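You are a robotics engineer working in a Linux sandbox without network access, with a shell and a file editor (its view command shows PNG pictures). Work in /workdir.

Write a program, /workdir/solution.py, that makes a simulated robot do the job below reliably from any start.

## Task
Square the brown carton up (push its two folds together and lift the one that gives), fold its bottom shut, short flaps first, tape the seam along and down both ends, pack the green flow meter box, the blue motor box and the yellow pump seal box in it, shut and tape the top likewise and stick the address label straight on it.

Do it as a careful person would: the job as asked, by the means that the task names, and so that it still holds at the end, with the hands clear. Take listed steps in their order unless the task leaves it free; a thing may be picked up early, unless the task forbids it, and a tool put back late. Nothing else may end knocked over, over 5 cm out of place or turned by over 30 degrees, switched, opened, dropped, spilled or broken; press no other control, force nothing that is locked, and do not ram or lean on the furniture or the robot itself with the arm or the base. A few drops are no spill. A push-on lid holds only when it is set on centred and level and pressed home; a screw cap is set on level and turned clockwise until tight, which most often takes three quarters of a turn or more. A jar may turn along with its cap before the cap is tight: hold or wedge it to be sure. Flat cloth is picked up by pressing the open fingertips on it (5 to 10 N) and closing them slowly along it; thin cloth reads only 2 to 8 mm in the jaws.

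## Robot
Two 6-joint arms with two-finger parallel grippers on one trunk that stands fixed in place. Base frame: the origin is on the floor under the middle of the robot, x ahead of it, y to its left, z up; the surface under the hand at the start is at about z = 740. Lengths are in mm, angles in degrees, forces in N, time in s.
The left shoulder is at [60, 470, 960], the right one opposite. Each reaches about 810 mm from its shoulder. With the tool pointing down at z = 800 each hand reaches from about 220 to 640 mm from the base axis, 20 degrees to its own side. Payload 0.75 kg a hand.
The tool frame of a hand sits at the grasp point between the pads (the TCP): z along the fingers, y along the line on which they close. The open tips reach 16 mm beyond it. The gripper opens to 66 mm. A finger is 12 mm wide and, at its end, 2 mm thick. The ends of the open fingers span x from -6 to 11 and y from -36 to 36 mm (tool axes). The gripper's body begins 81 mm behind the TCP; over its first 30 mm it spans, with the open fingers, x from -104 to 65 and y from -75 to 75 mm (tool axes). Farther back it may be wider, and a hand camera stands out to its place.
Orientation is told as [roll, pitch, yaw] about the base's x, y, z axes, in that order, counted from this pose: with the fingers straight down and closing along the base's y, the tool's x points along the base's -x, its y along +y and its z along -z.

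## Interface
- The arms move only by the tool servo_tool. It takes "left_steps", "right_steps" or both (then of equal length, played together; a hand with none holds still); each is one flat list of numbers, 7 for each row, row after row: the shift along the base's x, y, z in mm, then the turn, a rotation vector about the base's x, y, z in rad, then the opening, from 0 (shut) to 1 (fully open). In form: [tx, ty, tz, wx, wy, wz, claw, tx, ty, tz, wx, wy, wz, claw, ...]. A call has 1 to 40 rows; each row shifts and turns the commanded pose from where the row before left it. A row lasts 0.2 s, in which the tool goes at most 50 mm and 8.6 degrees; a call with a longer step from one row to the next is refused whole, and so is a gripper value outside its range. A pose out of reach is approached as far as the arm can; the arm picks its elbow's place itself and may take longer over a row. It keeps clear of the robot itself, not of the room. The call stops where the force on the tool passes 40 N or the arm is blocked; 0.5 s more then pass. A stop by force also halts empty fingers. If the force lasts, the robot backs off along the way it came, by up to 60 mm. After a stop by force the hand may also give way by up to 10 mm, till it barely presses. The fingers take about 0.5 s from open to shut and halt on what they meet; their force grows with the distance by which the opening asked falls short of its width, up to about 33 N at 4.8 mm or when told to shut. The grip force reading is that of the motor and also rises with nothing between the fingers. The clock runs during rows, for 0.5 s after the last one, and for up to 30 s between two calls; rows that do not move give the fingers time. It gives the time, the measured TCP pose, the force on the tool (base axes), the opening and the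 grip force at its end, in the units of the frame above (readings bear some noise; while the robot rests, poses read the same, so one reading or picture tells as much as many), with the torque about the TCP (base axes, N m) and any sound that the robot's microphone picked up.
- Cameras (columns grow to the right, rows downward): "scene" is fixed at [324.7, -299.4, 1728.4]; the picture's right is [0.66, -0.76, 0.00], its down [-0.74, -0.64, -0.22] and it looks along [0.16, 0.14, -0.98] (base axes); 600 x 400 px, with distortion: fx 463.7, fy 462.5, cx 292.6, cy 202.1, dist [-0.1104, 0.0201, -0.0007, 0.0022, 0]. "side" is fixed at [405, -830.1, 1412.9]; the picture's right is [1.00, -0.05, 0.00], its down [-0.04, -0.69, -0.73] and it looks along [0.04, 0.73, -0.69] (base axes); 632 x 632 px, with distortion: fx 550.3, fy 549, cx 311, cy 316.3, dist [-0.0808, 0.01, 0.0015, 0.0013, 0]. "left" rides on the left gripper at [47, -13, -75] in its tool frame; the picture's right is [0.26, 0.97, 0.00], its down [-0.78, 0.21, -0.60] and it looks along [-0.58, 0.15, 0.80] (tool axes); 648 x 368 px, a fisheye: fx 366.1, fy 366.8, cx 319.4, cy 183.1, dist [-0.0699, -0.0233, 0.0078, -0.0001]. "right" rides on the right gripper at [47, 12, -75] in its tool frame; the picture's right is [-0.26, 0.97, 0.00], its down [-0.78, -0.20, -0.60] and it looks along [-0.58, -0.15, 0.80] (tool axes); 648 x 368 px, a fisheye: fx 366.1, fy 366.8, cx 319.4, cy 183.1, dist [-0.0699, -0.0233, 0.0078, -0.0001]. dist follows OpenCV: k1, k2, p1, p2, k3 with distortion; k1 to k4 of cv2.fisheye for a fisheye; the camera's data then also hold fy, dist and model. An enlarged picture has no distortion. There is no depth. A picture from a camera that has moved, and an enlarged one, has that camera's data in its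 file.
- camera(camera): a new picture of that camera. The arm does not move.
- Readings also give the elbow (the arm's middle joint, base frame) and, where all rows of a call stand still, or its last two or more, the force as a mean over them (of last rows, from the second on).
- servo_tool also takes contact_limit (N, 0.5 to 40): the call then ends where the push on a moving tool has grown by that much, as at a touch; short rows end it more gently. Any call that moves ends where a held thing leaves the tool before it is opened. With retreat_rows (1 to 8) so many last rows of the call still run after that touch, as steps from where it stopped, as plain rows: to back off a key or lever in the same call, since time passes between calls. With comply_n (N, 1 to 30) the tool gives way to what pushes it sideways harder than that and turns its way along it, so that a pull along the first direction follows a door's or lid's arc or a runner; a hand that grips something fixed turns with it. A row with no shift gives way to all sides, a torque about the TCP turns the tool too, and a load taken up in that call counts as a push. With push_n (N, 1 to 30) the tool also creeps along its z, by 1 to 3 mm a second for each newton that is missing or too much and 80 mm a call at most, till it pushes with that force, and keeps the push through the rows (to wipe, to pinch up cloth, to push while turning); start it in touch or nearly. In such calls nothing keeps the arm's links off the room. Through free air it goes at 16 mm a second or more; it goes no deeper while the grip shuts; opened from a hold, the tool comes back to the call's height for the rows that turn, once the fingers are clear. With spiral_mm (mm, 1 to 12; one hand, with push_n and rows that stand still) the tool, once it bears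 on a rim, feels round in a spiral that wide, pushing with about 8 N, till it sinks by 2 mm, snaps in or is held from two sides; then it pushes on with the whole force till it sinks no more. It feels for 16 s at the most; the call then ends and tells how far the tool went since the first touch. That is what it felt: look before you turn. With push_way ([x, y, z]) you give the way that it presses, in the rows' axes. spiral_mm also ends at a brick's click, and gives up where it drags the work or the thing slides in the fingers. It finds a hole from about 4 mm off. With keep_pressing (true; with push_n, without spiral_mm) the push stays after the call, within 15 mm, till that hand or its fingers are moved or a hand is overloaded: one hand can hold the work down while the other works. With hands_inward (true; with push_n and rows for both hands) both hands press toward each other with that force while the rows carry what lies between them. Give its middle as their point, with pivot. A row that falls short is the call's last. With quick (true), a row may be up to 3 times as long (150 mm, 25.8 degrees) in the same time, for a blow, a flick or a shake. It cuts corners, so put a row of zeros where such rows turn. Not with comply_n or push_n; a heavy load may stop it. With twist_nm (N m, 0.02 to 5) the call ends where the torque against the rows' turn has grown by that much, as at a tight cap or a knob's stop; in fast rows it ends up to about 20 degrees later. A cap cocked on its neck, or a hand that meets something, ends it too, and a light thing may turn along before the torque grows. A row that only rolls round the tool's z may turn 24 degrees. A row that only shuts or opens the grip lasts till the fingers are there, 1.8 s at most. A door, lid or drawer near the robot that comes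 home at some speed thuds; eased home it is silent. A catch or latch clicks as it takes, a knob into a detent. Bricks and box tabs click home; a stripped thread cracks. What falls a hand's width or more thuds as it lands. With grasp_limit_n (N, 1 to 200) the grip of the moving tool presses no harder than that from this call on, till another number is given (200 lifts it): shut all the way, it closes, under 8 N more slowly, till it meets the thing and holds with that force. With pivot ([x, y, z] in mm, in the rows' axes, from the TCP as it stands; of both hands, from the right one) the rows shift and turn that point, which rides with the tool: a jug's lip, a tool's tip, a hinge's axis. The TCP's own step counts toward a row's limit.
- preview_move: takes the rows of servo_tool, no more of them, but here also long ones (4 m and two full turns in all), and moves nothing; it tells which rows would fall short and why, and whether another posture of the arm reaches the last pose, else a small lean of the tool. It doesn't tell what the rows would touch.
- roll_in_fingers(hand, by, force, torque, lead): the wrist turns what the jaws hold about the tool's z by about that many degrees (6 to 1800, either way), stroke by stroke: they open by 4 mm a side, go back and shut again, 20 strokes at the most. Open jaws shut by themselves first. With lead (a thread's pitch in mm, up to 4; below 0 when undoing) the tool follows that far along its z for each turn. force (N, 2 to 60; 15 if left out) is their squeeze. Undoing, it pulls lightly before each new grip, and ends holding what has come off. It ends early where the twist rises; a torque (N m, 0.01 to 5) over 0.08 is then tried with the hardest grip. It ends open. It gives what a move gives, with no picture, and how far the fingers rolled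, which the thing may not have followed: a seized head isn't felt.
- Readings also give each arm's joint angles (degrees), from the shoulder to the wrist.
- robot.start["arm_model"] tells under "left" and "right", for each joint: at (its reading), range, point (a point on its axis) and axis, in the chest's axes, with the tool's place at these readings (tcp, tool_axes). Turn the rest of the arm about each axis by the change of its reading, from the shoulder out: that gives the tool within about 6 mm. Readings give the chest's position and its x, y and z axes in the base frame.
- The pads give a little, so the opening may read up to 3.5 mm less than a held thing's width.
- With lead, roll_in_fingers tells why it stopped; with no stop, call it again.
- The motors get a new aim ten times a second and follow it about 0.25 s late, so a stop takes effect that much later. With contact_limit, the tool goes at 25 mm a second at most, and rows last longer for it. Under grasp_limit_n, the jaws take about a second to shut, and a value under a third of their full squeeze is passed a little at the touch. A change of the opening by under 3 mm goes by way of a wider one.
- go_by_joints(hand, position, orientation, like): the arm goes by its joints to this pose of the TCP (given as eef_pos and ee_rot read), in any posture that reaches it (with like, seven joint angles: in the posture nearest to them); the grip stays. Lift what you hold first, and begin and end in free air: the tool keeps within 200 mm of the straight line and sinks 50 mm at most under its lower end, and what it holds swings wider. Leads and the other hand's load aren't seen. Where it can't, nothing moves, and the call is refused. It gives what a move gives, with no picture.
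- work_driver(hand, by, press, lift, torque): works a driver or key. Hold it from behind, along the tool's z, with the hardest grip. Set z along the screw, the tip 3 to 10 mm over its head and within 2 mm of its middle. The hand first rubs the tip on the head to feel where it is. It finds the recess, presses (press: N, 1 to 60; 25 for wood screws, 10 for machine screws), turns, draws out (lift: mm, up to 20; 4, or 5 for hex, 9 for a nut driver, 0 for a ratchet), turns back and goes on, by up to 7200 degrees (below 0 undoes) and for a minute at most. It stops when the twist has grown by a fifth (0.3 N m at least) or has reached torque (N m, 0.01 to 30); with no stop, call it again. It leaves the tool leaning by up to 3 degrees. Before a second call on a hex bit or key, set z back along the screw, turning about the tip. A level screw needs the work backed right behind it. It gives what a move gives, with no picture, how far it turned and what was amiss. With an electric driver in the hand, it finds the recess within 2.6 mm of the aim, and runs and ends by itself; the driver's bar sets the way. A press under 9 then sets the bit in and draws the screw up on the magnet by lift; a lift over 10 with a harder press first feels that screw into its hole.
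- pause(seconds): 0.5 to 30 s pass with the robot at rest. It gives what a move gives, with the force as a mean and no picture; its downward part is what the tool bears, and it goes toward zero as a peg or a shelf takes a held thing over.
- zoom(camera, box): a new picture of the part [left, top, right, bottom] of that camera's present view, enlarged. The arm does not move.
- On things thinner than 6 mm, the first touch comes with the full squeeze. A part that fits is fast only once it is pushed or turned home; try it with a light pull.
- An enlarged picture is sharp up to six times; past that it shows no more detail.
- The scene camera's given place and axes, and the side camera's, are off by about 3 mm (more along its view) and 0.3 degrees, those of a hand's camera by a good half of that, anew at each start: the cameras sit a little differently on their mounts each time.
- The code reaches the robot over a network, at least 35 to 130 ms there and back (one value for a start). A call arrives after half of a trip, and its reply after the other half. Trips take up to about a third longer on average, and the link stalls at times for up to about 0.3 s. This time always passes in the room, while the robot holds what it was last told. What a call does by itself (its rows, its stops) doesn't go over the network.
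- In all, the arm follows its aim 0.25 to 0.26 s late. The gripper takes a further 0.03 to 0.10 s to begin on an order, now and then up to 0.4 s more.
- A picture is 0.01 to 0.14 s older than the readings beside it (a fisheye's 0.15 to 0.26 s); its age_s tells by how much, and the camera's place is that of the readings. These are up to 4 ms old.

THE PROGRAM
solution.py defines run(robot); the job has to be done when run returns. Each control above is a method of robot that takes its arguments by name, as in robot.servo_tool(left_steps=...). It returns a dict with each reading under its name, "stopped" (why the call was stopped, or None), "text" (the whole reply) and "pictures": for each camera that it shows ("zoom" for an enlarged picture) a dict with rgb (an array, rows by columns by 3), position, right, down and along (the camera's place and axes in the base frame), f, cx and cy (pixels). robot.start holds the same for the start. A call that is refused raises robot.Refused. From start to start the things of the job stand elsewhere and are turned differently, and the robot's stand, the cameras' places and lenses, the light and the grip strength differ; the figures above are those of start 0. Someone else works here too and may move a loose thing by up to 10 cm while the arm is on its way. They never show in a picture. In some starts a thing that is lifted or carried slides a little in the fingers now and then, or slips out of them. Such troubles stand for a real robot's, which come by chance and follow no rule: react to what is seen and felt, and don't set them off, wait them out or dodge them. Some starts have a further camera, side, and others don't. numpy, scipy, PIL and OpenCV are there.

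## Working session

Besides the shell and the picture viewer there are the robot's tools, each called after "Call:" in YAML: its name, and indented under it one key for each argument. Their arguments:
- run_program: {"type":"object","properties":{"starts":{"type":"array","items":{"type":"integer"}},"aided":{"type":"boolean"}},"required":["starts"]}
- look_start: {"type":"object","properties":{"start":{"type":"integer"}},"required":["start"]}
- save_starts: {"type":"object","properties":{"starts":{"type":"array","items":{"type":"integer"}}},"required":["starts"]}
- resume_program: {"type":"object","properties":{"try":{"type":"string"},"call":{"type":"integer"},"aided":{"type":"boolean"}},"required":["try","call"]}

Start 0 reads:
t: 0.0
left_eef_pos: [347.1, 60.9, 1009.0]
left_ee_rot: [1.0, 0.8, -0.4]
left_force: [1.5, -0.8, 0.5]
left_ft_torque: [0.03, 0.0, 0.02]
left_width: 66.0
left_finger_force: 0.1
left_joint angles: [54.9, 30.9, 0.0, 54.9, 0.1, 95.5, 54.5]
left_elbow: [178.0, 302.3, 1187.0]
right_eef_pos: [305.6, -179.2, 1078.6]
right_ee_rot: [-0.9, 0.7, 0.2]
right_force: [-0.7, -0.8, -0.2]
right_ft_torque: [-0.02, 0.03, 0.05]
right_width: 66.0
right_finger_force: 0.1
right_joint angles: [49.9, 5.0, 0.0, 80.3, 0.0, 95.9, 49.6]
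right_elbow: [115.0, -404.9, 1253.9]
chest position: [-0.1, 0.0, 960.0]
chest axes: [[1.0, 0.0, 0.0], [0.0, 1.0, 0.0], [0.0, 0.0, 1.0]]
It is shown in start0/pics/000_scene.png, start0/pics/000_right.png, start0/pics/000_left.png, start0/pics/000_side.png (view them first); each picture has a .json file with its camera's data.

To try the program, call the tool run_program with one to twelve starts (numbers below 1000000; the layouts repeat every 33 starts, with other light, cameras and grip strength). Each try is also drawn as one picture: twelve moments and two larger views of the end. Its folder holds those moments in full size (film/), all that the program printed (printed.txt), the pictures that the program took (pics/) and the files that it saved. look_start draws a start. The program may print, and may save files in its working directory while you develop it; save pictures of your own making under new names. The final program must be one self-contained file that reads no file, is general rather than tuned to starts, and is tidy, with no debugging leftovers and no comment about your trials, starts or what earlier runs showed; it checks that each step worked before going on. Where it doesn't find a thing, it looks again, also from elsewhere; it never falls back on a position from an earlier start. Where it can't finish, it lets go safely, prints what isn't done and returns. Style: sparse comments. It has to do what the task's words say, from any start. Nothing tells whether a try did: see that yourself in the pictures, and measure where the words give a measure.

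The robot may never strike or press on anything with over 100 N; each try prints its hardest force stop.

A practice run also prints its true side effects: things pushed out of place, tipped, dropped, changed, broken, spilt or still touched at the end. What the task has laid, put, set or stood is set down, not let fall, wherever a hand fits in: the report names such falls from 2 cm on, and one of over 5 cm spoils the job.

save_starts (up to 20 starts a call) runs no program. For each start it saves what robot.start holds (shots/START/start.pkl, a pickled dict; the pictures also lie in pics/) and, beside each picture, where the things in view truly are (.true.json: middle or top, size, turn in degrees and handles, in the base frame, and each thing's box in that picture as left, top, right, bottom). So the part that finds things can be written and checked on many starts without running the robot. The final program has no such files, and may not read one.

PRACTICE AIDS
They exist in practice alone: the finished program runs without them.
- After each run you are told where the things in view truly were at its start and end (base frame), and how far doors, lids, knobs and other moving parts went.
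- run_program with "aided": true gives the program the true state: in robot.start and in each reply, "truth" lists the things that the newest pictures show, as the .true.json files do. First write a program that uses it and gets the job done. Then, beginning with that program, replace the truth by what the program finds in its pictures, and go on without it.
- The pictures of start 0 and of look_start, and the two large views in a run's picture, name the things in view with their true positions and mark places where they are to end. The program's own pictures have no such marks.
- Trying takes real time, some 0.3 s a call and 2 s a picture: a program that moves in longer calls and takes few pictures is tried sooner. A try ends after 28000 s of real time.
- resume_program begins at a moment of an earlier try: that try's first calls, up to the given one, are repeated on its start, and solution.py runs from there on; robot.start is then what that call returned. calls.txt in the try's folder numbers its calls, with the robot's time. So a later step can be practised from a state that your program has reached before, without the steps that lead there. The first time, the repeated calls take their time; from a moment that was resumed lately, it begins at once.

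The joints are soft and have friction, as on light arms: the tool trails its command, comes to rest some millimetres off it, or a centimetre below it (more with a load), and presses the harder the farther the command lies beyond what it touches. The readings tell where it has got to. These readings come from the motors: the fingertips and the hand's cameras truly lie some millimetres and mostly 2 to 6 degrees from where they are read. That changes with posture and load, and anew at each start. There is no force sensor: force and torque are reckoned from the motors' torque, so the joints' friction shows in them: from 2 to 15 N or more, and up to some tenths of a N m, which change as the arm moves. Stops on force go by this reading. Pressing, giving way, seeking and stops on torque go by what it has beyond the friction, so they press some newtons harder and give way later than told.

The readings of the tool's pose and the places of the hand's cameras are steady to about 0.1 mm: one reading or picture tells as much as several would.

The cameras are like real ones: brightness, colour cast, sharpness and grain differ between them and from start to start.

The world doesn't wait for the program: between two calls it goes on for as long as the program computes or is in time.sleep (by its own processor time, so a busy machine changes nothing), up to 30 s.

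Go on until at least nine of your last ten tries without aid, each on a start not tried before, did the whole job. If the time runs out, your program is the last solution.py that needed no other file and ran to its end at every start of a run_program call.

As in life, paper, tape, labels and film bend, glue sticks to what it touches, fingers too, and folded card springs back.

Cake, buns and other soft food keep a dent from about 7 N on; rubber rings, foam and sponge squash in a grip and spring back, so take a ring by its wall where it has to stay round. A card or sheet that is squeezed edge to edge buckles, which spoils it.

```bash
cd /workdir; ls -laR . | head -50; nproc; free -g; python3 -c "import cv2, numpy, scipy; print(cv2.__version__, numpy.__version__, scipy.__version__)"; cat start0/pics/*.json
```

```text
.:
total 16
drwxr-xr-x  4 agent agent 4096 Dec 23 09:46 .
drwxr-xr-x 22 root  root  4096 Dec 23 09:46 ..
drwxr-xr-x  2 agent agent 4096 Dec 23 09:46 pics
drwxr-xr-x  3 agent agent 4096 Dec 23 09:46 start0

./pics:
total 8
drwxr-xr-x 2 agent agent 4096 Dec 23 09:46 .
drwxr-xr-x 4 agent agent 4096 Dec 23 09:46 ..

./start0:
total 12
drwxr-xr-x 3 agent agent 4096 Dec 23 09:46 .
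drwxr-xr-x 4 agent agent 4096 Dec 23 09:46 ..
drwxr-xr-x 2 agent agent 4096 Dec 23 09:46 pics

./start0/pics:
total 1588
drwxr-xr-x 2 agent agent   4096 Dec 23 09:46 .
drwxr-xr-x 3 agent agent   4096 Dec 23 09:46 ..
-rw-r--r-- 1 agent agent    272 Jan  1  1970 000_left.json
-rw-r--r-- 1 agent agent 326053 Jan  1  1970 000_left.png
-rw-r--r-- 1 agent agent    277 Jan  1  1970 000_right.json
-rw-r--r-- 1 agent agent 362751 Jan  1  1970 000_right.png
-rw-r--r-- 1 agent agent    276 Jan  1  1970 000_scene.json
-rw-r--r-- 1 agent agent 328541 Jan  1  1970 000_scene.png
-rw-r--r-- 1 agent agent    273 Jan  1  1970 000_side.json
-rw-r--r-- 1 agent agent 576125 Jan  1  1970 000_side.png
2
               total        used        free      shared  buff/cache   available
Mem:               3           0           3           0           0           3
Swap:              0           0           0
4.12.0 2.3.5 1.16.1
{"position": [302.9, 46.8, 1084.2], "right": [-0.2501, 0.968, 0.0191], "down": [0.7854, 0.1913, 0.5888], "along": [0.5663, 0.1623, -0.8081], "f": 366.1, "cx": 319.4, "cy": 183.1, "fy": 366.8, "dist": [-0.0699, -0.0233, 0.0078, -0.0001], "model": "fisheye", "age_s": 0.203}{"position": [258.7, -165.2, 1154.1], "right": [0.2515, 0.9677, -0.0199], "down": [0.7841, -0.1916, 0.5904], "along": [0.5675, -0.1641, -0.8069], "f": 366.1, "cx": 319.4, "cy": 183.1, "fy": 366.8, "dist": [-0.0699, -0.0233, 0.0078, -0.0001], "model": "fisheye", "age_s": 0.182}{"position": [324.7, -299.4, 1728.4], "right": [0.6554, -0.7553, 0.0], "down": [-0.7374, -0.6398, -0.2165], "along": [0.1635, 0.1419, -0.9763], "f": 463.7, "cx": 292.6, "cy": 202.1, "fy": 462.5, "dist": [-0.1104, 0.0201, -0.0007, 0.0022, 0], "model": "radial", "age_s": 0.092}{"position": [405.0, -830.1, 1412.9], "right": [0.9985, -0.0539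, 0.0], "down": [-0.0371, -0.6864, -0.7263], "along": [0.0392, 0.7252, -0.6874], "f": 550.3, "cx": 311.0, "cy": 316.3, "fy": 549.0, "dist": [-0.0808, 0.01, 0.0015, 0.0013, 0], "model": "radial", "age_s": 0.097}
```

View /workdir/start0/pics/000_scene.png

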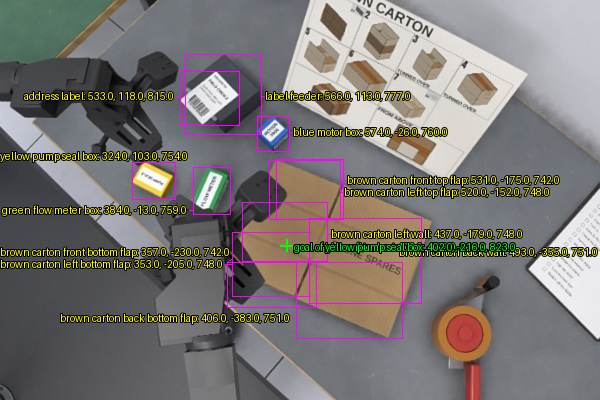

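View /workdir/start0/pics/000_side.png

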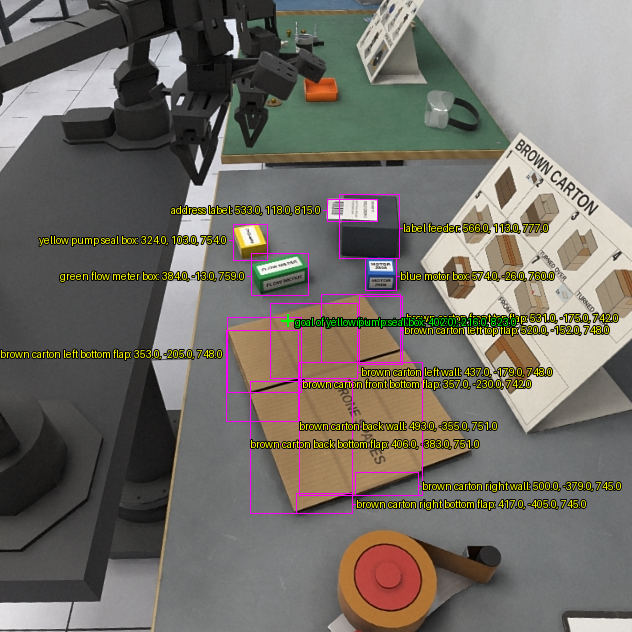

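View /workdir/start0/pics/000_left.png

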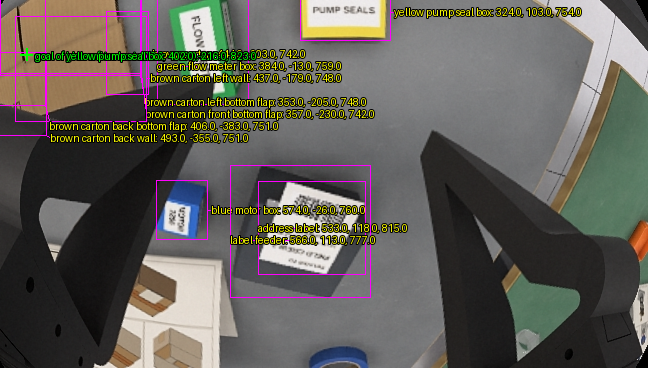

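View /workdir/start0/pics/000_right.png

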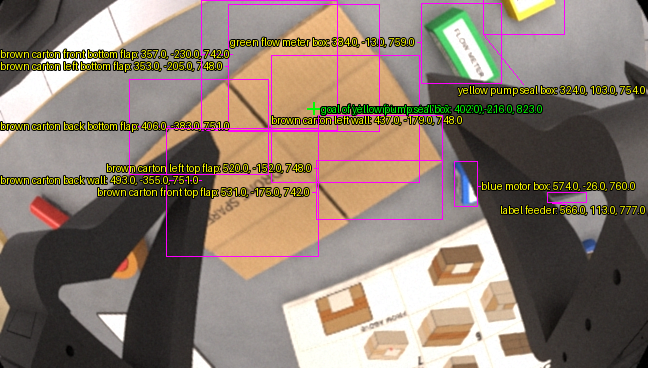

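Call:
save_starts:
  starts: [0,1,2,3,4,5,6,7,8,9,10,11,12,13,14,15,16,17,18,19]

```text
shots/0: start.pkl, pics/000_scene.true.json, pics/000_right.true.json, pics/000_left.true.json, pics/000_side.true.json
shots/1: start.pkl, pics/000_scene.true.json, pics/000_right.true.json, pics/000_left.true.json, pics/000_side.true.json
shots/2: start.pkl, pics/000_scene.true.json, pics/000_right.true.json, pics/000_left.true.json, pics/000_side.true.json
shots/3: start.pkl, pics/000_scene.true.json, pics/000_right.true.json, pics/000_left.true.json, pics/000_side.true.json
shots/4: start.pkl, pics/000_scene.true.json, pics/000_right.true.json, pics/000_left.true.json, pics/000_side.true.json
shots/5: start.pkl, pics/000_scene.true.json, pics/000_right.true.json, pics/000_left.true.json, pics/000_side.true.json
shots/6: start.pkl, pics/000_scene.true.json, pics/000_right.true.json, pics/000_left.true.json, pics/000_side.true.json
shots/7: start.pkl, pics/000_scene.true.json, pics/000_right.true.json, pics/000_left.true.json, pics/000_side.true.json
shots/8: start.pkl, pics/000_scene.true.json, pics/000_right.true.json, pics/000_left.true.json, pics/000_side.true.json
shots/9: start.pkl, pics/000_scene.true.json, pics/000_right.true.json, pics/000_left.true.json, pics/000_side.true.json
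shots/10: start.pkl, pics/000_scene.true.json, pics/000_right.true.json, pics/000_left.true.json, pics/000_side.true.json
shots/11: start.pkl, pics/000_scene.true.json, pics/000_right.true.json, pics/000_left.true.json, pics/000_side.true.json
shots/12: start.pkl, pics/000_scene.true.json, pics/000_right.true.json, pics/000_left.true.json, pics/000_side.true.json
shots/13: start.pkl, pics/000_scene.true.json, pics/000_right.true.json, pics/000_left.true.json, pics/000_side.true.json
shots/14: start.pkl, pics/000_scene.true.json, pics/000_right.true.json, pics/000_left.true.json, pics/000_side.true.json
shots/15: start.pkl, pics/000_scene.true.json, pics/000_right.true.json, pics/000_left.true.json, pics/000_side.true.json
shots/16: start.pkl, pics/000_scene.true.json, pics/000_right.true.json, pics/000_left.true.json, pics/000_side.true.json
shots/17: start.pkl, pics/000_scene.true.json, pics/000_right.true.json, pics/000_left.true.json, pics/000_side.true.json
shots/18: start.pkl, pics/000_scene.true.json, pics/000_right.true.json, pics/000_left.true.json, pics/000_side.true.json
shots/19: start.pkl, pics/000_scene.true.json, pics/000_right.true.json, pics/000_left.true.json, pics/000_side.true.json
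```

Call:
save_starts:
  starts: [20,21,22,23,24,25,26,27,28,29,30,31,32]

```text
shots/20: start.pkl, pics/000_scene.true.json, pics/000_right.true.json, pics/000_left.true.json, pics/000_side.true.json
shots/21: start.pkl, pics/000_scene.true.json, pics/000_right.true.json, pics/000_left.true.json, pics/000_side.true.json
shots/22: start.pkl, pics/000_scene.true.json, pics/000_right.true.json, pics/000_left.true.json, pics/000_side.true.json
shots/23: start.pkl, pics/000_scene.true.json, pics/000_right.true.json, pics/000_left.true.json, pics/000_side.true.json
shots/24: start.pkl, pics/000_scene.true.json, pics/000_right.true.json, pics/000_left.true.json, pics/000_side.true.json
shots/25: start.pkl, pics/000_scene.true.json, pics/000_right.true.json, pics/000_left.true.json, pics/000_side.true.json
shots/26: start.pkl, pics/000_scene.true.json, pics/000_right.true.json, pics/000_left.true.json, pics/000_side.true.json
shots/27: start.pkl, pics/000_scene.true.json, pics/000_right.true.json, pics/000_left.true.json, pics/000_side.true.json
shots/28: start.pkl, pics/000_scene.true.json, pics/000_right.true.json, pics/000_left.true.json, pics/000_side.true.json
shots/29: start.pkl, pics/000_scene.true.json, pics/000_right.true.json, pics/000_left.true.json, pics/000_side.true.json
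shots/30: start.pkl, pics/000_scene.true.json, pics/000_right.true.json, pics/000_left.true.json, pics/000_side.true.json
shots/31: start.pkl, pics/000_scene.true.json, pics/000_right.true.json, pics/000_left.true.json, pics/000_side.true.json
shots/32: start.pkl, pics/000_scene.true.json, pics/000_right.true.json, pics/000_left.true.json, pics/000_side.true.json
```

```bash
cd /workdir; ls shots/0 shots/0/pics; cat shots/0/pics/000_scene.true.json; echo; python3 -c "
import pickle
d=pickle.load(open('shots/0/start.pkl','rb'))
for k,v in d.items():
    if k=='pictures':
        for c,p in v.items(): print(c,{a:(b if a!='rgb' else b.shape) for a,b in p.items()})
    else: print(k,v)
"
```

```text
shots/0:
pics
start.pkl

shots/0/pics:
000_left.json
000_left.png
000_left.true.json
000_right.json
000_right.png
000_right.true.json
000_scene.json
000_scene.png
000_scene.true.json
000_side.json
000_side.png
000_side.true.json
{"time_s": 0.0, "things": [{"name": "brown carton", "centre": [444.0, -203.0, 742.0], "size": [210.0, 101.0, 4.0], "yaw": -72.0, "tilt": 0, "foot_top_z": [740.0, 743.0]}, {"name": "green flow meter box", "centre": [384.0, -13.0, 759.0], "size": [95.0, 48.0, 38.0], "yaw": 19.0, "tilt": 0, "foot_top_z": [740.0, 778.0], "box": [193, 167, 230, 214]}, {"name": "brown carton inside", "top": [402.0, -216.0, 823.0], "size": [198.0, 148.0], "yaw": -72.0}, {"name": "blue motor box", "centre": [574.0, -26.0, 760.0], "size": [50.0, 50.0, 40.0], "yaw": -4.0, "tilt": 0, "foot_top_z": [740.0, 780.0], "box": [257, 116, 289, 151]}, {"name": "yellow pump seal box", "centre": [324.0, 103.0, 754.0], "size": [75.0, 52.0, 28.0], "yaw": 104.0, "tilt": 0, "foot_top_z": [740.0, 768.0], "box": [132, 162, 175, 199]}, {"name": "address label", "centre": [533.0, 118.0, 815.0], "size":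 [76.0, 100.0, 0.0], "yaw": -97.0, "tilt": 0, "foot_top_z": [814.0, 816.0], "box": [180, 71, 239, 125]}, {"name": "label feeder", "centre": [566.0, 113.0, 777.0], "size": [120.0, 118.0, 75.0], "yaw": -97.0, "tilt": 0, "foot_top_z": [740.0, 815.0], "box": [185, 54, 261, 134]}, {"name": "brown carton left bottom flap", "centre": [353.0, -205.0, 748.0], "handles": [[330.0, -239.0, 749.0]], "moves": "turns", "axis": [0.3, -0.95, 0.03], "pivot": [392.0, -193.0, 748.0], "now": 0.0, "shut_open": [90.0, 0.0], "box": [232, 232, 309, 296]}, {"name": "brown carton front bottom flap", "centre": [357.0, -230.0, 742.0], "handles": [[316.0, -208.0, 742.0]], "moves": "turns", "axis": [-0.3, 0.95, 0.0], "pivot": [396.0, -218.0, 742.0], "now": 0.0, "shut_open": [90.0, 0.0], "box": [227, 262, 316, 307]}, {"name": "brown carton left wall", "centre": [437.0, -179.0, 748.0], "moves": "turns", "axis": [-0.95, -0.3, 0.0], "pivot": [461.0, -255.0, 749.0], "now": 2.0, "shut_open": [90.0, 0.0], "box": [242, 202, 327, 261]}, {"name": "brown carton left top flap", "centre": [520.0, -152.0, 748.0], "handles": [[551.0, -142.0, 748.0]], "moves": "turns", "axis": [-0.3, 0.95, -0.03], "pivot": [481.0, -165.0, 748.0], "now": 0.0, "shut_open": [90.0, 0.0], "box": [269, 160, 340, 219]}, {"name": "brown carton back bottom flap", "centre": [406.0, -383.0, 751.0], "handles": [[385.0, -425.0, 751.0]], "moves": "turns", "axis": [0.3, -0.95, 0.0], "pivot": [444.0, -370.0, 751.0], "now": 0.0, "shut_open": [90.0, 0.0], "box": [296, 262, 402, 338]}, {"name": "brown carton front top flap", "centre": [531.0, -175.0, 742.0], "handles": [[562.0, -165.0, 742.0]], "moves": "turns", "axis": [0.3, -0.95, 0.0], "pivot": [492.0, -187.0, 742.0], "now": 0.0, "shut_open": [90.0, 0.0], "box": [276, 159, 343, 219]}, {"name": "brown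 carton back wall", "centre": [493.0, -355.0, 751.0], "moves": "turns", "axis": [-0.95, -0.3, 0.0], "pivot": [524.0, -455.0, 749.0], "now": 178.0, "shut_open": [90.0, 0.0], "box": [309, 218, 421, 303]}, {"name": "brown carton right bottom flap", "centre": [417.0, -405.0, 745.0], "handles": [[378.0, -391.0, 744.0]], "moves": "turns", "axis": [-0.3, 0.95, -0.03], "pivot": [456.0, -393.0, 745.0], "now": -0.0, "shut_open": [90.0, 0.0]}, {"name": "brown carton right wall", "centre": [500.0, -379.0, 745.0], "moves": "turns", "axis": [-0.95, -0.3, 0.0], "pivot": [476.0, -303.0, 743.0], "now": 2.0, "shut_open": [90.0, 0.0]}]}
stopped None
text t: 0.0
left_eef_pos: [347.1, 60.9, 1009.0]
left_ee_rot: [1.0, 0.8, -0.4]
left_force: [1.5, -0.8, 0.5]
left_ft_torque: [0.03, 0.0, 0.02]
left_width: 66.0
left_finger_force: 0.1
left_joint angles: [54.9, 30.9, 0.0, 54.9, 0.1, 95.5, 54.5]
left_elbow: [178.0, 302.3, 1187.0]
right_eef_pos: [305.6, -179.2, 1078.6]
right_ee_rot: [-0.9, 0.7, 0.2]
right_force: [-0.7, -0.8, -0.2]
right_ft_torque: [-0.02, 0.03, 0.05]
right_width: 66.0
right_finger_force: 0.1
right_joint angles: [49.9, 5.0, 0.0, 80.3, 0.0, 95.9, 49.6]
right_elbow: [115.0, -404.9, 1253.9]
chest position: [-0.1, 0.0, 960.0]
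chest axes: [[1.0, 0.0, 0.0], [0.0, 1.0, 0.0], [0.0, 0.0, 1.0]]
t 0.0
left_eef_pos [347.1, 60.9, 1009.0]
left_ee_rot [1.0, 0.8, -0.4]
left_force [1.5, -0.8, 0.5]
left_ft_torque [0.03, 0.0, 0.02]
left_width 66.0
left_finger_force 0.1
left_joint angles [54.9, 30.9, 0.0, 54.9, 0.1, 95.5, 54.5]
left_elbow [178.0, 302.3, 1187.0]
right_eef_pos [305.6, -179.2, 1078.6]
right_ee_rot [-0.9, 0.7, 0.2]
right_force [-0.7, -0.8, -0.2]
right_ft_torque [-0.02, 0.03, 0.05]
right_width 66.0
right_finger_force 0.1
right_joint angles [49.9, 5.0, 0.0, 80.3, 0.0, 95.9, 49.6]
right_elbow [115.0, -404.9, 1253.9]
chest position [-0.1, 0.0, 960.0]
chest axes [[1.0, 0.0, 0.0], [0.0, 1.0, 0.0], [0.0, 0.0, 1.0]]
scene {'position': array([ 324.7, -299.4, 1728.4]), 'right': array([ 0.6554, -0.7553,  0.    ]), 'down': array([-0.7374, -0.6398, -0.2165]), 'along': array([ 0.1635,  0.1419, -0.9763]), 'f': 463.7, 'cx': 292.6, 'cy': 202.1, 'fy': 462.5, 'dist': array([-0.1104,  0.0201, -0.0007,  0.0022,  0.    ]), 'model': 'radial', 'age_s': 0.092, 'rgb': (400, 600, 3)}
right {'position': array([ 258.7, -165.2, 1154.1]), 'right': array([ 0.2515,  0.9677, -0.0199]), 'down': array([ 0.7841, -0.1916,  0.5904]), 'along': array([ 0.5675, -0.1641, -0.8069]), 'f': 366.1, 'cx': 319.4, 'cy': 183.1, 'fy': 366.8, 'dist': array([-0.0699, -0.0233,  0.0078, -0.0001]), 'model': 'fisheye', 'age_s': 0.182, 'rgb': (368, 648, 3)}
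left {'position': array([ 302.9,   46.8, 1084.2]), 'right': array([-0.2501,  0.968 ,  0.0191]), 'down': array([0.7854, 0.1913, 0.5888]), 'along': array([ 0.5663,  0.1623, -0.8081]), 'f': 366.1, 'cx': 319.4, 'cy': 183.1, 'fy': 366.8, 'dist': array([-0.0699, -0.0233,  0.0078, -0.0001]), 'model': 'fisheye', 'age_s': 0.203, 'rgb': (368, 648, 3)}
side {'position': array([ 405. , -830.1, 1412.9]), 'right': array([ 0.9985, -0.0539,  0.    ]), 'down': array([-0.0371, -0.6864, -0.7263]), 'along': array([ 0.0392,  0.7252, -0.6874]), 'f': 550.3, 'cx': 311.0, 'cy': 316.3, 'fy': 549.0, 'dist': array([-0.0808,  0.01  ,  0.0015,  0.0013,  0.    ]), 'model': 'radial', 'age_s': 0.097, 'rgb': (632, 632, 3)}
arm_model {'left': {'at': [54.9, 30.9, 0.0, 54.93, 0.13, 95.45, 54.47], 'range': [[-175.0, 175.0], [-104.0, 70.0], [0.0, 0.0], [2.0, 178.0], [-175.0, 175.0], [-105.0, 126.0], [-175.0, 175.0]], 'point': [[60.0, 470.0, -48.1], [60.0, 470.0, 0.0], [60.0, 470.0, 0.0], [178.0, 302.2, 226.9], [292.7, 139.0, 241.4], [350.0, 57.4, 248.7], [348.5, 59.2, 144.0]], 'axis': [[0.0, 0.0, -1.0], [0.8181, 0.575, 0.0], [0.0, 0.0, 0.0], [0.8181, 0.575, 0.0], [-0.5735, 0.816, -0.0728], [0.8182, 0.5749, -0.0023], [0.0148, -0.017, 0.9997]], 'slides': [False, False, False, False, False, False, False], 'tcp': [347.1, 60.8, 49.0], 'tool_axes': [[-0.9999, 0.0067, 0.0141], [0.0069, 0.9998, 0.0169], [-0.014, 0.017, -0.9998]]}, 'right': {'at': [49.87, 5.03, 0.0, 80.3, -0.04, 95.88, 49.61], 'range': [[-175.0, 175.0], [-104.0, 70.0], [0.0, 0.0], [2.0, 178.0], [-175.0, 175.0], [-105.0, 126.0], [-175.0, 175.0]], 'point': [[60.0, -470.0, -48.0], [60.0, -470.0, 0.0], [60.0, -470.0, 0.0], [115.2, -404.5, 293.6], [243.7, -252.1, 309.9], [307.9, -175.9, 318.1], [306.5, -177.7, 213.3]], 'axis': [[0.0, 0.0, 1.0], [-0.7645, 0.6446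, 0.0], [0.0, 0.0, 0.0], [-0.7645, 0.6446, 0.0], [0.6424, 0.762, 0.0814], [-0.7645, 0.6446, -0.0006], [-0.0131, -0.0165, -0.9998]], 'slides': [False, False, False, False, False, False, False], 'tcp': [305.4, -179.2, 118.4], 'tool_axes': [[-0.9999, -0.0036, 0.0123], [-0.0038, 0.9999, -0.0165], [-0.0123, -0.0165, -0.9998]]}}
```

```bash
cd /workdir; mkdir -p v; python3 -c "
import pickle,cv2,numpy as np
ims=[]
for s in range(33):
    d=pickle.load(open(f'shots/{s}/start.pkl','rb'))
    im=d['pictures']['scene']['rgb'][:,:,::-1].copy()
    print(s,im.shape,np.round(d['pictures']['scene']['position']), d['pictures']['scene']['f'])
    im=cv2.resize(im,(600,400))
    cv2.putText(im,str(s),(5,25),0,0.9,(0,0,255),2)
    ims.append(im)
while len(ims)<36: ims.append(np.zeros_like(ims[0]))
for k in range(4):
    g=np.vstack([np.hstack(ims[k*9+r*3:k*9+r*3+3]) for r in range(3)])
    cv2.imwrite(f'v/scene{k}.png',g)
"
```

```text
0 (400, 600, 3) [ 325. -299. 1728.] 463.7
1 (400, 600, 3) [-155.  425. 1244.] 488.1
2 (400, 600, 3) [ 403.  756. 1248.] 466.2
3 (400, 600, 3) [-421.  720. 1388.] 488.1
4 (400, 600, 3) [  -84. -1157.  1435.] 488.1
5 (400, 600, 3) [ 206.  -93. 1791.] 405.7
6 (400, 600, 3) [  50. -778. 1233.] 488.1
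7 (400, 600, 3) [ 419.  309. 1830.] 359.8
8 (400, 600, 3) [   24. -1303.  1169.] 488.1
9 (400, 600, 3) [ -23. -909. 1225.] 448.7
10 (400, 600, 3) [ 336.  697. 1073.] 467.4
11 (400, 600, 3) [ 336.  -24. 1746.] 370.1
12 (400, 600, 3) [  279. -1194.  1098.] 488.1
13 (400, 600, 3) [ 163. -861. 1221.] 439.0
14 (400, 600, 3) [ 337. -364. 1863.] 438.4
15 (400, 600, 3) [ 437. -944. 1068.] 432.6
16 (400, 600, 3) [ 160.  723. 1240.] 485.9
17 (400, 600, 3) [  82.  628. 1237.] 488.1
18 (400, 600, 3) [  86. -945. 1120.] 488.1
19 (400, 600, 3) [ 128. -304. 1702.] 396.7
20 (400, 600, 3) [ 349. -805. 1168.] 451.3
21 (400, 600, 3) [  87.  -63. 1735.] 419.6
22 (400, 600, 3) [ 119. -131. 1768.] 372.0
23 (400, 600, 3) [ 343.  -17. 1802.] 306.6
24 (400, 600, 3) [ 201.   35. 1772.] 352.1
25 (400, 600, 3) [ -10.  109. 2039.] 488.1
26 (400, 600, 3) [-115.  516. 1116.] 488.1
27 (400, 600, 3) [   19. -1145.  1136.] 488.1
28 (400, 600, 3) [ 320.  209. 1849.] 345.8
29 (400, 600, 3) [  72.  -55. 2088.] 488.1
30 (400, 600, 3) [  97. -884. 1148.] 484.0
31 (400, 600, 3) [ 131. -844. 1265.] 460.9
32 (400, 600, 3) [  34.  689. 1177.] 488.1
```

View /workdir/v/scene0.png

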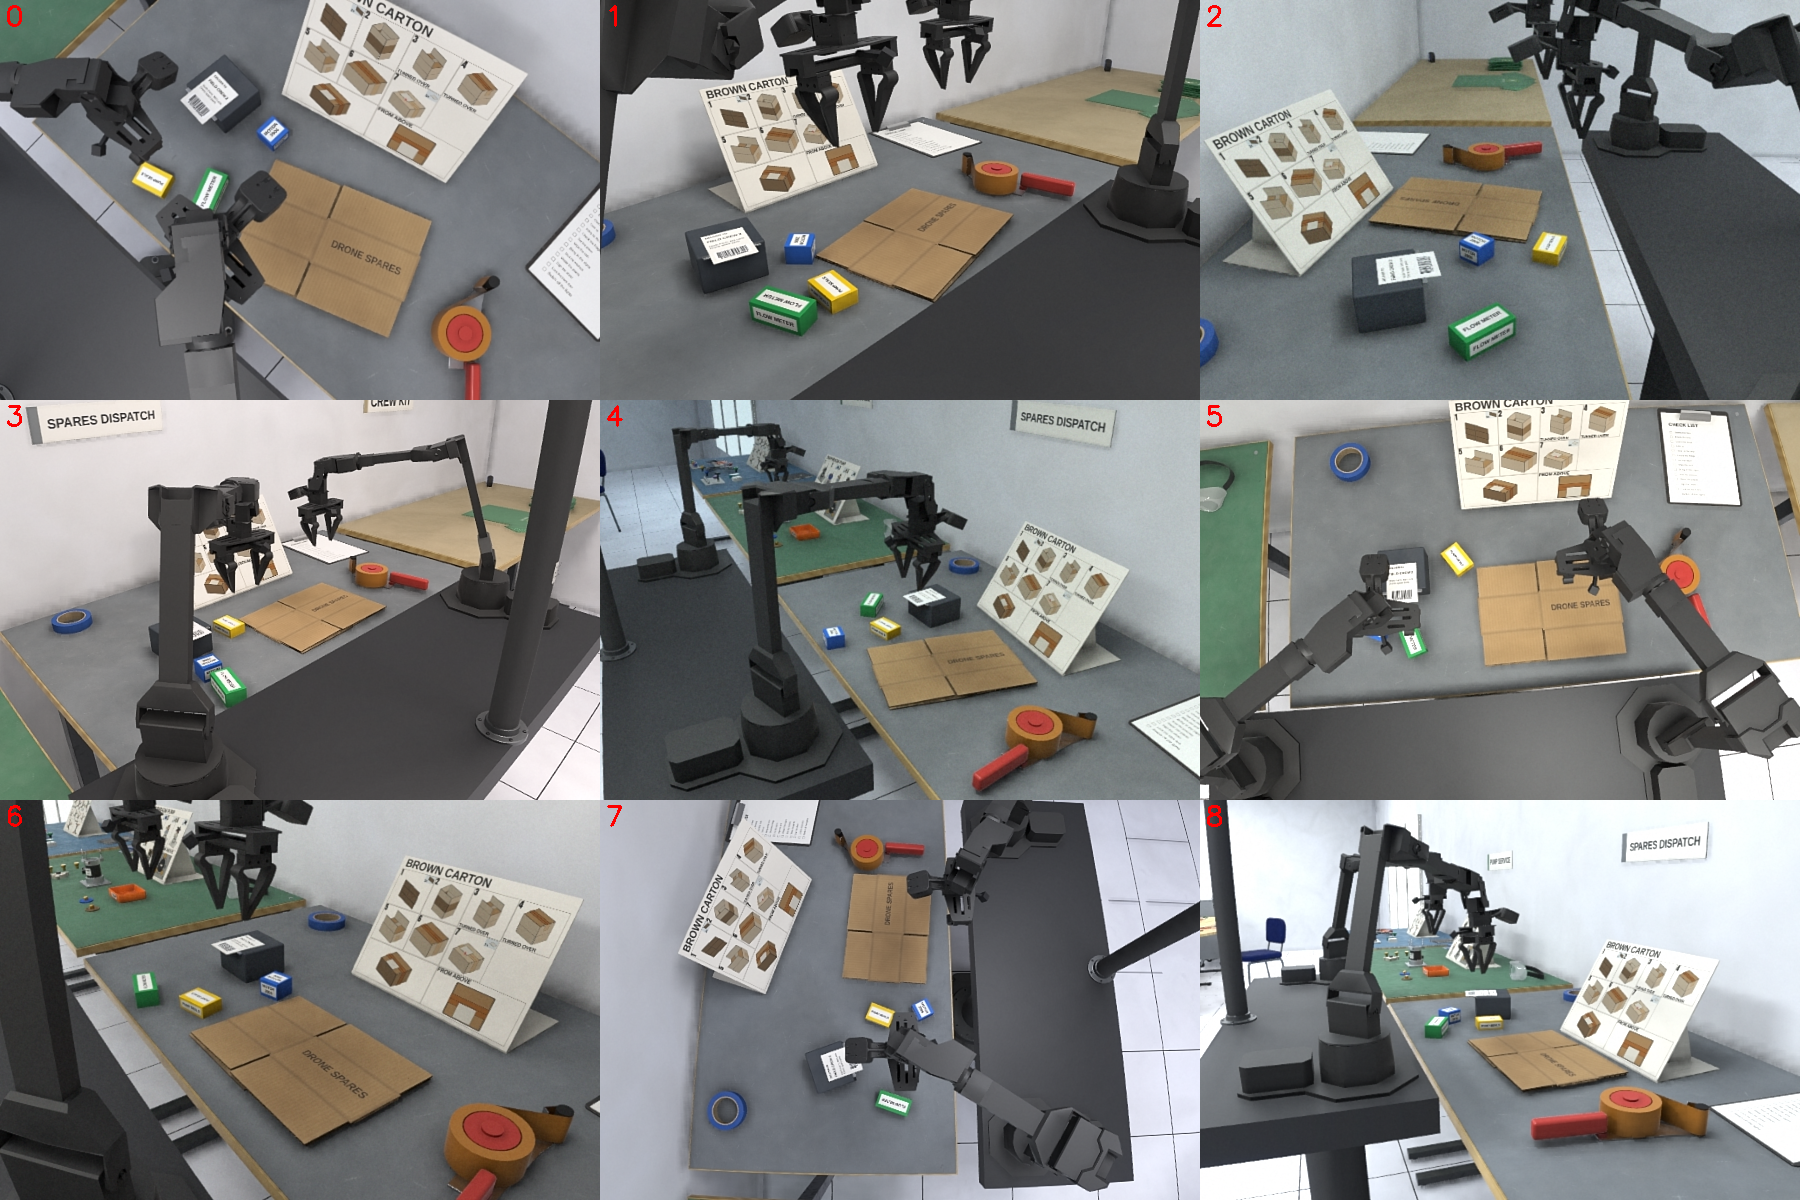

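View /workdir/v/scene1.png

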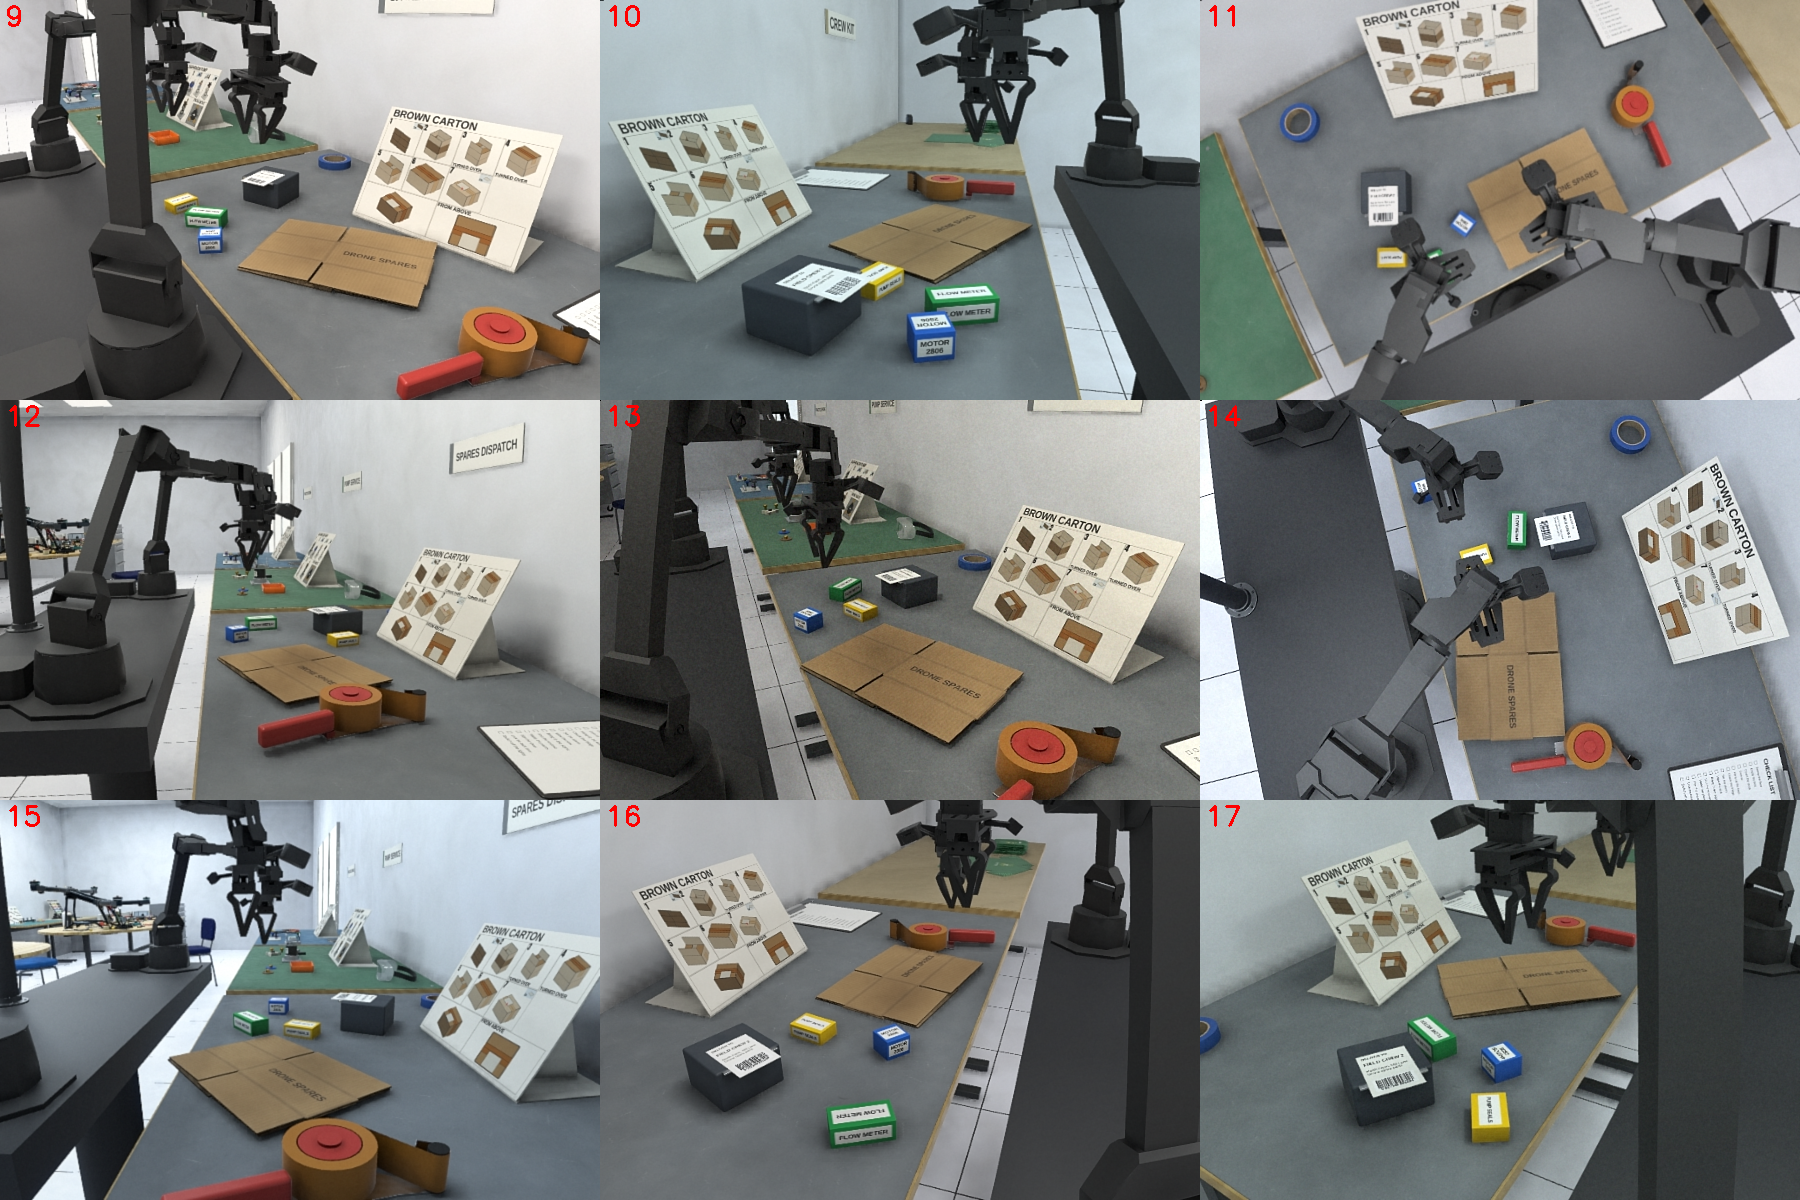

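```bash
cd /workdir; cat > tab.py <<'E'
import json,glob,pickle,numpy as np
names=set()
for s in range(33):
    T={}
    for f in glob.glob(f'shots/{s}/pics/*.true.json'):
        for t in json.load(open(f))['things']:
            T[t['name']]=t; names.add(t['name'])
    d=pickle.load(open(f'shots/{s}/start.pkl','rb'))
    def g(n):
        t=T.get(n)
        if not t: return '-'
        return '%4d %4d %3d y%4d'%(*t['centre'],t['yaw'])
    print(s,'|',g('brown carton'),T['brown carton']['size'],'|',g('green flow meter box'),'|',g('blue motor box'),'|',g('yellow pump seal box'),'|',g('label feeder'),'|',[ (k,g(k)) for k in T if 'tape' in k], d['chest position'], list(d['pictures']).count('side'))
print(names)
E
python3 tab.py
```

```text
0 |  444 -203 742 y -72 [210.0, 101.0, 4.0] |  384  -13 759 y  19 |  574  -26 760 y  -4 |  324  103 754 y 104 |  566  113 777 y -97 | [] [-0.1, 0.0, 960.0] 1
1 |  402 -171 742 y -79 [210.0, 101.0, 4.0] |  396  104 759 y  21 |  530  -28 760 y 134 |  386   12 754 y  -7 |  585   96 777 y-104 | [('red tape gun', ' 415 -589 769 y  13')] [-0.1, 0.2, 960.0] 1
2 |  437 -243 742 y -11 [210.0, 101.0, 4.0] |  439  201 759 y-140 |  463  -39 760 y 143 |  316  -53 754 y-109 |  599  123 777 y -72 | [] [0.1, -0.0, 960.2] 1
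3 |  455 -151 742 y -90 [210.0, 101.0, 4.0] |  321  191 759 y 165 |  414  177 760 y  81 |  555    5 754 y-178 |  551  160 777 y -90 | [] [0.1, 0.1, 960.0] 1
4 |  456 -287 742 y -15 [210.0, 101.0, 4.0] |  508   71 759 y  48 |  325  -64 760 y-100 |  478  -76 754 y 104 | - | [] [0.0, -0.1, 959.8] 1
5 |  380 -180 742 y -90 [210.0, 101.0, 4.0] |  337  102 759 y-162 |  365  189 760 y-115 |  535  -29 754 y-147 |  501  110 777 y -90 | [('red tape gun', ' 399 -616 769 y  10')] [0.1, 0.1, 960.2] 1
6 |  480 -130 742 y -90 [210.0, 101.0, 4.0] |  340  173 759 y  74 |  580   19 760 y 104 |  415   55 754 y 104 |  601  160 777 y -90 | [] [0.0, 0.0, 959.9] 1
7 |  436  -91 742 y -94 [210.0, 101.0, 4.0] |  415  381 759 y -19 |  327  108 760 y 116 |  454  123 754 y 158 |  591  279 777 y -70 | [] [0.0, -0.0, 959.9] 1Traceback (most recent call last):
  File "/workdir/tab.py", line 13, in <module>
    print(s,'|',g('brown carton'),T['brown carton']['size'],'|',g('green flow meter box'),'|',g('blue motor box'),'|',g('yellow pump seal box'),'|',g('label feeder'),'|',[ (k,g(k)) for k in T if 'tape' in k], d['chest position'], list(d['pictures']).count('side'))
                                  ~^^^^^^^^^^^^^^^^
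KeyError: 'brown carton'
```

```bash
cd /workdir; cat > solution.py <<'E'
import numpy as np
def run(robot):
    print(robot.start.get('truth'))
    r=robot.zoom(camera='scene',box=[280,0,530,190])
    print(r['text'])
    print({k:v for k,v in r['pictures']['zoom'].items() if k!='rgb'}, r['pictures']['zoom']['rgb'].shape)
    r=robot.zoom(camera='side',box=[320,510,520,632])
    r=robot.zoom(camera='scene',box=[400,265,540,400])
    r=robot.zoom(camera='side',box=[310,180,420,270])
    r=robot.zoom(camera='side',box=[210,280,490,530])
    r=robot.zoom(camera='scene',box=[300,0,420,100])
    r=robot.zoom(camera='scene',box=[400,30,520,130])
    r=robot.zoom(camera='scene',box=[290,60,470,180])
    print(dir(robot))
E
```

```text
(no output)
```

Call:
run_program:
  starts: [0]
  aided: true

```text
start 0: the program ran to its end; ended at 1 s after 8 calls; force stops 0; side effects: none; picture: runs/003_start0/film.png
truly, at the start (base frame, mm): brown carton middle [444.0, -203.0, 742.0], turned -72.0 degrees; green flow meter box middle [384.0, -13.0, 759.0], turned 19.0 degrees; brown carton inside top [402.0, -216.0, 823.0], turned -72.0 degrees; blue motor box middle [574.0, -26.0, 760.0], turned -4.0 degrees; yellow pump seal box middle [324.0, 103.0, 754.0], turned 104.0 degrees; address label middle [533.0, 118.0, 815.0], turned -97.0 degrees; label feeder middle [566.0, 113.0, 777.0], turned -97.0 degrees; brown carton left bottom flap middle [353.0, -205.0, 748.0], turned to 0.0 degrees (shut 90.0, open 0.0); brown carton front bottom flap middle [357.0, -230.0, 742.0], turned to 0.0 degrees (shut 90.0, open 0.0); brown carton left wall middle [437.0, -179.0, 748.0], turned to 2.0 degrees (shut 90.0, open 0.0); brown carton left top flap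 middle [520.0, -152.0, 748.0], turned to 0.0 degrees (shut 90.0, open 0.0); brown carton back bottom flap middle [406.0, -383.0, 751.0], turned to 0.0 degrees (shut 90.0, open 0.0); brown carton front top flap middle [531.0, -175.0, 742.0], turned to 0.0 degrees (shut 90.0, open 0.0); brown carton back wall middle [493.0, -355.0, 751.0], turned to 178.0 degrees (shut 90.0, open 0.0); brown carton right bottom flap middle [417.0, -405.0, 745.0], turned to -0.0 degrees (shut 90.0, open 0.0); brown carton right wall middle [500.0, -379.0, 745.0], turned to 2.0 degrees (shut 90.0, open 0.0)
truly, at the end (base frame, mm): brown carton middle [444.0, -203.0, 742.0], turned -72.0 degrees; green flow meter box middle [384.0, -13.0, 759.0], turned 19.0 degrees; brown carton inside top [402.0, -216.0, 823.0], turned -72.0 degrees; blue motor box middle [574.0, -26.0, 760.0], turned -4.0 degrees; yellow pump seal box middle [324.0, 103.0, 754.0], turned 104.0 degrees; address label middle [533.0, 118.0, 815.0], turned -97.0 degrees; label feeder middle [566.0, 113.0, 777.0], turned -97.0 degrees; brown carton left bottom flap middle [353.0, -205.0, 748.0], turned to 0.0 degrees (shut 90.0, open 0.0); brown carton front bottom flap middle [357.0, -230.0, 742.0], turned to 0.0 degrees (shut 90.0, open 0.0); brown carton left wall middle [437.0, -179.0, 748.0], turned to 2.0 degrees (shut 90.0, open 0.0); brown carton left top flap middle [520.0, -152.0, 748.0], turned to 0.0 degrees (shut 90.0, open 0.0); brown carton back bottom flap middle [406.0, -383.0, 751.0], turned to 0.0 degrees (shut 90.0, open 0.0); brown carton front top flap middle [531.0, -175.0, 742.0], turned to 0.0 degrees (shut 90.0, open 0.0); brown carton back wall middle [493.0, -355.0, 751.0], turned to 178.0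 degrees (shut 90.0, open 0.0); brown carton right bottom flap middle [417.0, -405.0, 745.0], turned to -0.0 degrees (shut 90.0, open 0.0); brown carton right wall middle [500.0, -379.0, 745.0], turned to 2.0 degrees (shut 90.0, open 0.0)
truly, parts that move: brown carton left bottom flap turns from 90 (shut) to 0 (open) degrees: 0 at the start, 0 to 0 on the way, 0 at the end; brown carton front bottom flap turns from 90 (shut) to 0 (open) degrees: 0 at the start, 0 to 0 on the way, 0 at the end; brown carton left wall turns from 90 (shut) to 0 (open) degrees: 2 at the start, 2 to 2 on the way, 2 at the end; brown carton left top flap turns from 90 (shut) to 0 (open) degrees: 0 at the start, 0 to 0 on the way, 0 at the end; brown carton back bottom flap turns from 90 (shut) to 0 (open) degrees: 0 at the start, 0 to 0 on the way, 0 at the end; brown carton front top flap turns from 90 (shut) to 0 (open) degrees: 0 at the start, 0 to 0 on the way, 0 at the end; brown carton back wall turns from 90 (shut) to 0 (open) degrees: 178 at the start, 178 to 178 on the way, 178 at the end; brown carton right bottom flap turns from 90 (shut) to 0 (open) degrees: -0 at the start, -0 to -0 on the way, -0 at the end
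: 0.0, 'shut_open': [90.0, 0.0]}, {'name': 'brown carton front bottom flap', 'centre': [357.0, -230.0, 742.0], 'handles': [[316.0, -208.0, 742.0]], 'moves': 'turns', 'axis': [-0.3, 0.95, 0.0], 'pivot': [396.0, -218.0, 742.0], 'now': 0.0, 'shut_open': [90.0, 0.0]}, {'name': 'brown carton left wall', 'centre': [437.0, -179.0, 748.0], 'moves': 'turns', 'axis': [-0.95, -0.3, 0.0], 'pivot': [461.0, -255.0, 749.0], 'now': 2.0, 'shut_open': [90.0, 0.0]}, {'name': 'brown carton left top flap', 'centre': [520.0, -152.0, 748.0], 'handles': [[551.0, -142.0, 748.0]], 'moves': 'turns', 'axis': [-0.3, 0.95, -0.03], 'pivot': [481.0, -165.0, 748.0], 'now': 0.0, 'shut_open': [90.0, 0.0]}, {'name': 'brown carton back bottom flap', 'centre': [406.0, -383.0, 751.0], 'handles': [[385.0, -425.0, 751.0]], 'moves': 'turns', 'axis': [0.3, -0.95, 0.0], 'pivot': [444.0, -370.0, 751.0], 'now': 0.0, 'shut_open': [90.0, 0.0]}, {'name': 'brown carton front top flap', 'centre': [531.0, -175.0, 742.0], 'handles': [[562.0, -165.0, 742.0]], 'moves': 'turns', 'axis': [0.3, -0.95, 0.0], 'pivot': [492.0, -187.0, 742.0], 'now': 0.0, 'shut_open': [90.0, 0.0]}, {'name': 'brown carton back wall', 'centre': [493.0, -355.0, 751.0], 'moves': 'turns', 'axis': [-0.95, -0.3, 0.0], 'pivot': [524.0, -455.0, 749.0], 'now': 178.0, 'shut_open': [90.0, 0.0]}, {'name': 'brown carton right bottom flap', 'centre': [417.0, -405.0, 745.0], 'handles': [[378.0, -391.0, 744.0]], 'moves': 'turns', 'axis': [-0.3, 0.95, -0.03], 'pivot': [456.0, -393.0, 745.0], 'now': -0.0, 'shut_open': [90.0, 0.0]}, {'name': 'brown carton right wall', 'centre': [500.0, -379.0, 745.0], 'moves': 'turns', 'axis': [-0.95, -0.3, 0.0], 'pivot': [476.0, -303.0, 743.0], 'now': 2.0, 'shut_open': [90.0, 0.0]}]
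1.98 times; it has an f, cx and cy of its own
{'position': array([ 324.7, -299.4, 1728.4]), 'right': array([ 0.6554, -0.7553,  0.    ]), 'down': array([-0.7374, -0.6398, -0.2165]), 'along': array([ 0.1635,  0.1419, -0.9763]), 'f': 915.9, 'cx': 67.3, 'cy': 419.5, 'age_s': 0.096} (396, 600, 3)
['Refused', '__class__', '__delattr__', '__dict__', '__dir__', '__doc__', '__eq__', '__firstlineno__', '__format__', '__ge__', '__getattr__', '__getattribute__', '__getstate__', '__gt__', '__hash__', '__init__', '__init_subclass__', '__le__', '__lt__', '__module__', '__ne__', '__new__', '__reduce__', '__reduce_ex__', '__repr__', '__setattr__', '__sizeof__', '__static_attributes__', '__str__', '__subclasshook__', '__weakref__', '_answer', '_n', 'start']
```

```bash
cd /workdir; ls -R runs | head -60; cat runs/003_start0/calls.txt; python3 -c "
import cv2,glob,numpy as np
fs=sorted(glob.glob('runs/003_start0/pics/*zoom*.png'))
ims=[cv2.imread(f) for f in fs]
print([i.shape for i in ims])
def pad(i,h=640,w=640):
    o=np.zeros((h,w,3),np.uint8); o[:i.shape[0],:i.shape[1]]=i; return o
cv2.imwrite('v/a.png',np.vstack([np.hstack([pad(ims[k],470,600) for k in (5,6)]),np.hstack([pad(ims[k],470,600) for k in (7,0)])]))
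cv2.imwrite('v/b.png',np.vstack([np.hstack([pad(ims[k]) for k in (1,2)]),np.hstack([pad(ims[k]) for k in (3,4)])]))
"
```

```text
runs:
003_start0

runs/003_start0:
calls.txt
film
film.png
pics
printed.txt
solution.py

runs/003_start0/film:
00_0s.png
01_0s.png
02_0s.png
03_0s.png
04_0s.png
05_0s.png
06_1s.png
07_1s.png
08_1s.png
09_1s.png
10_1s.png
11_1s.png

runs/003_start0/pics:
000_left.json
000_left.png
000_right.json
000_right.png
000_scene.json
000_scene.png
000_side.json
000_side.png
001_zoom.json
001_zoom.png
002_zoom.json
002_zoom.png
003_zoom.json
003_zoom.png
004_zoom.json
004_zoom.png
005_zoom.json
005_zoom.png
006_zoom.json
006_zoom.png
007_zoom.json
007_zoom.png
008_zoom.json
008_zoom.png
1 0.1 s zoom
2 0.1 s zoom
3 0.2 s zoom
4 0.3 s zoom
5 0.3 s zoom
6 0.4 s zoom
7 0.5 s zoom
8 0.6 s zoom
[(396, 600, 3), (632, 632, 3), (396, 600, 3), (632, 632, 3), (632, 632, 3), (396, 600, 3), (396, 600, 3), (396, 600, 3)]
```

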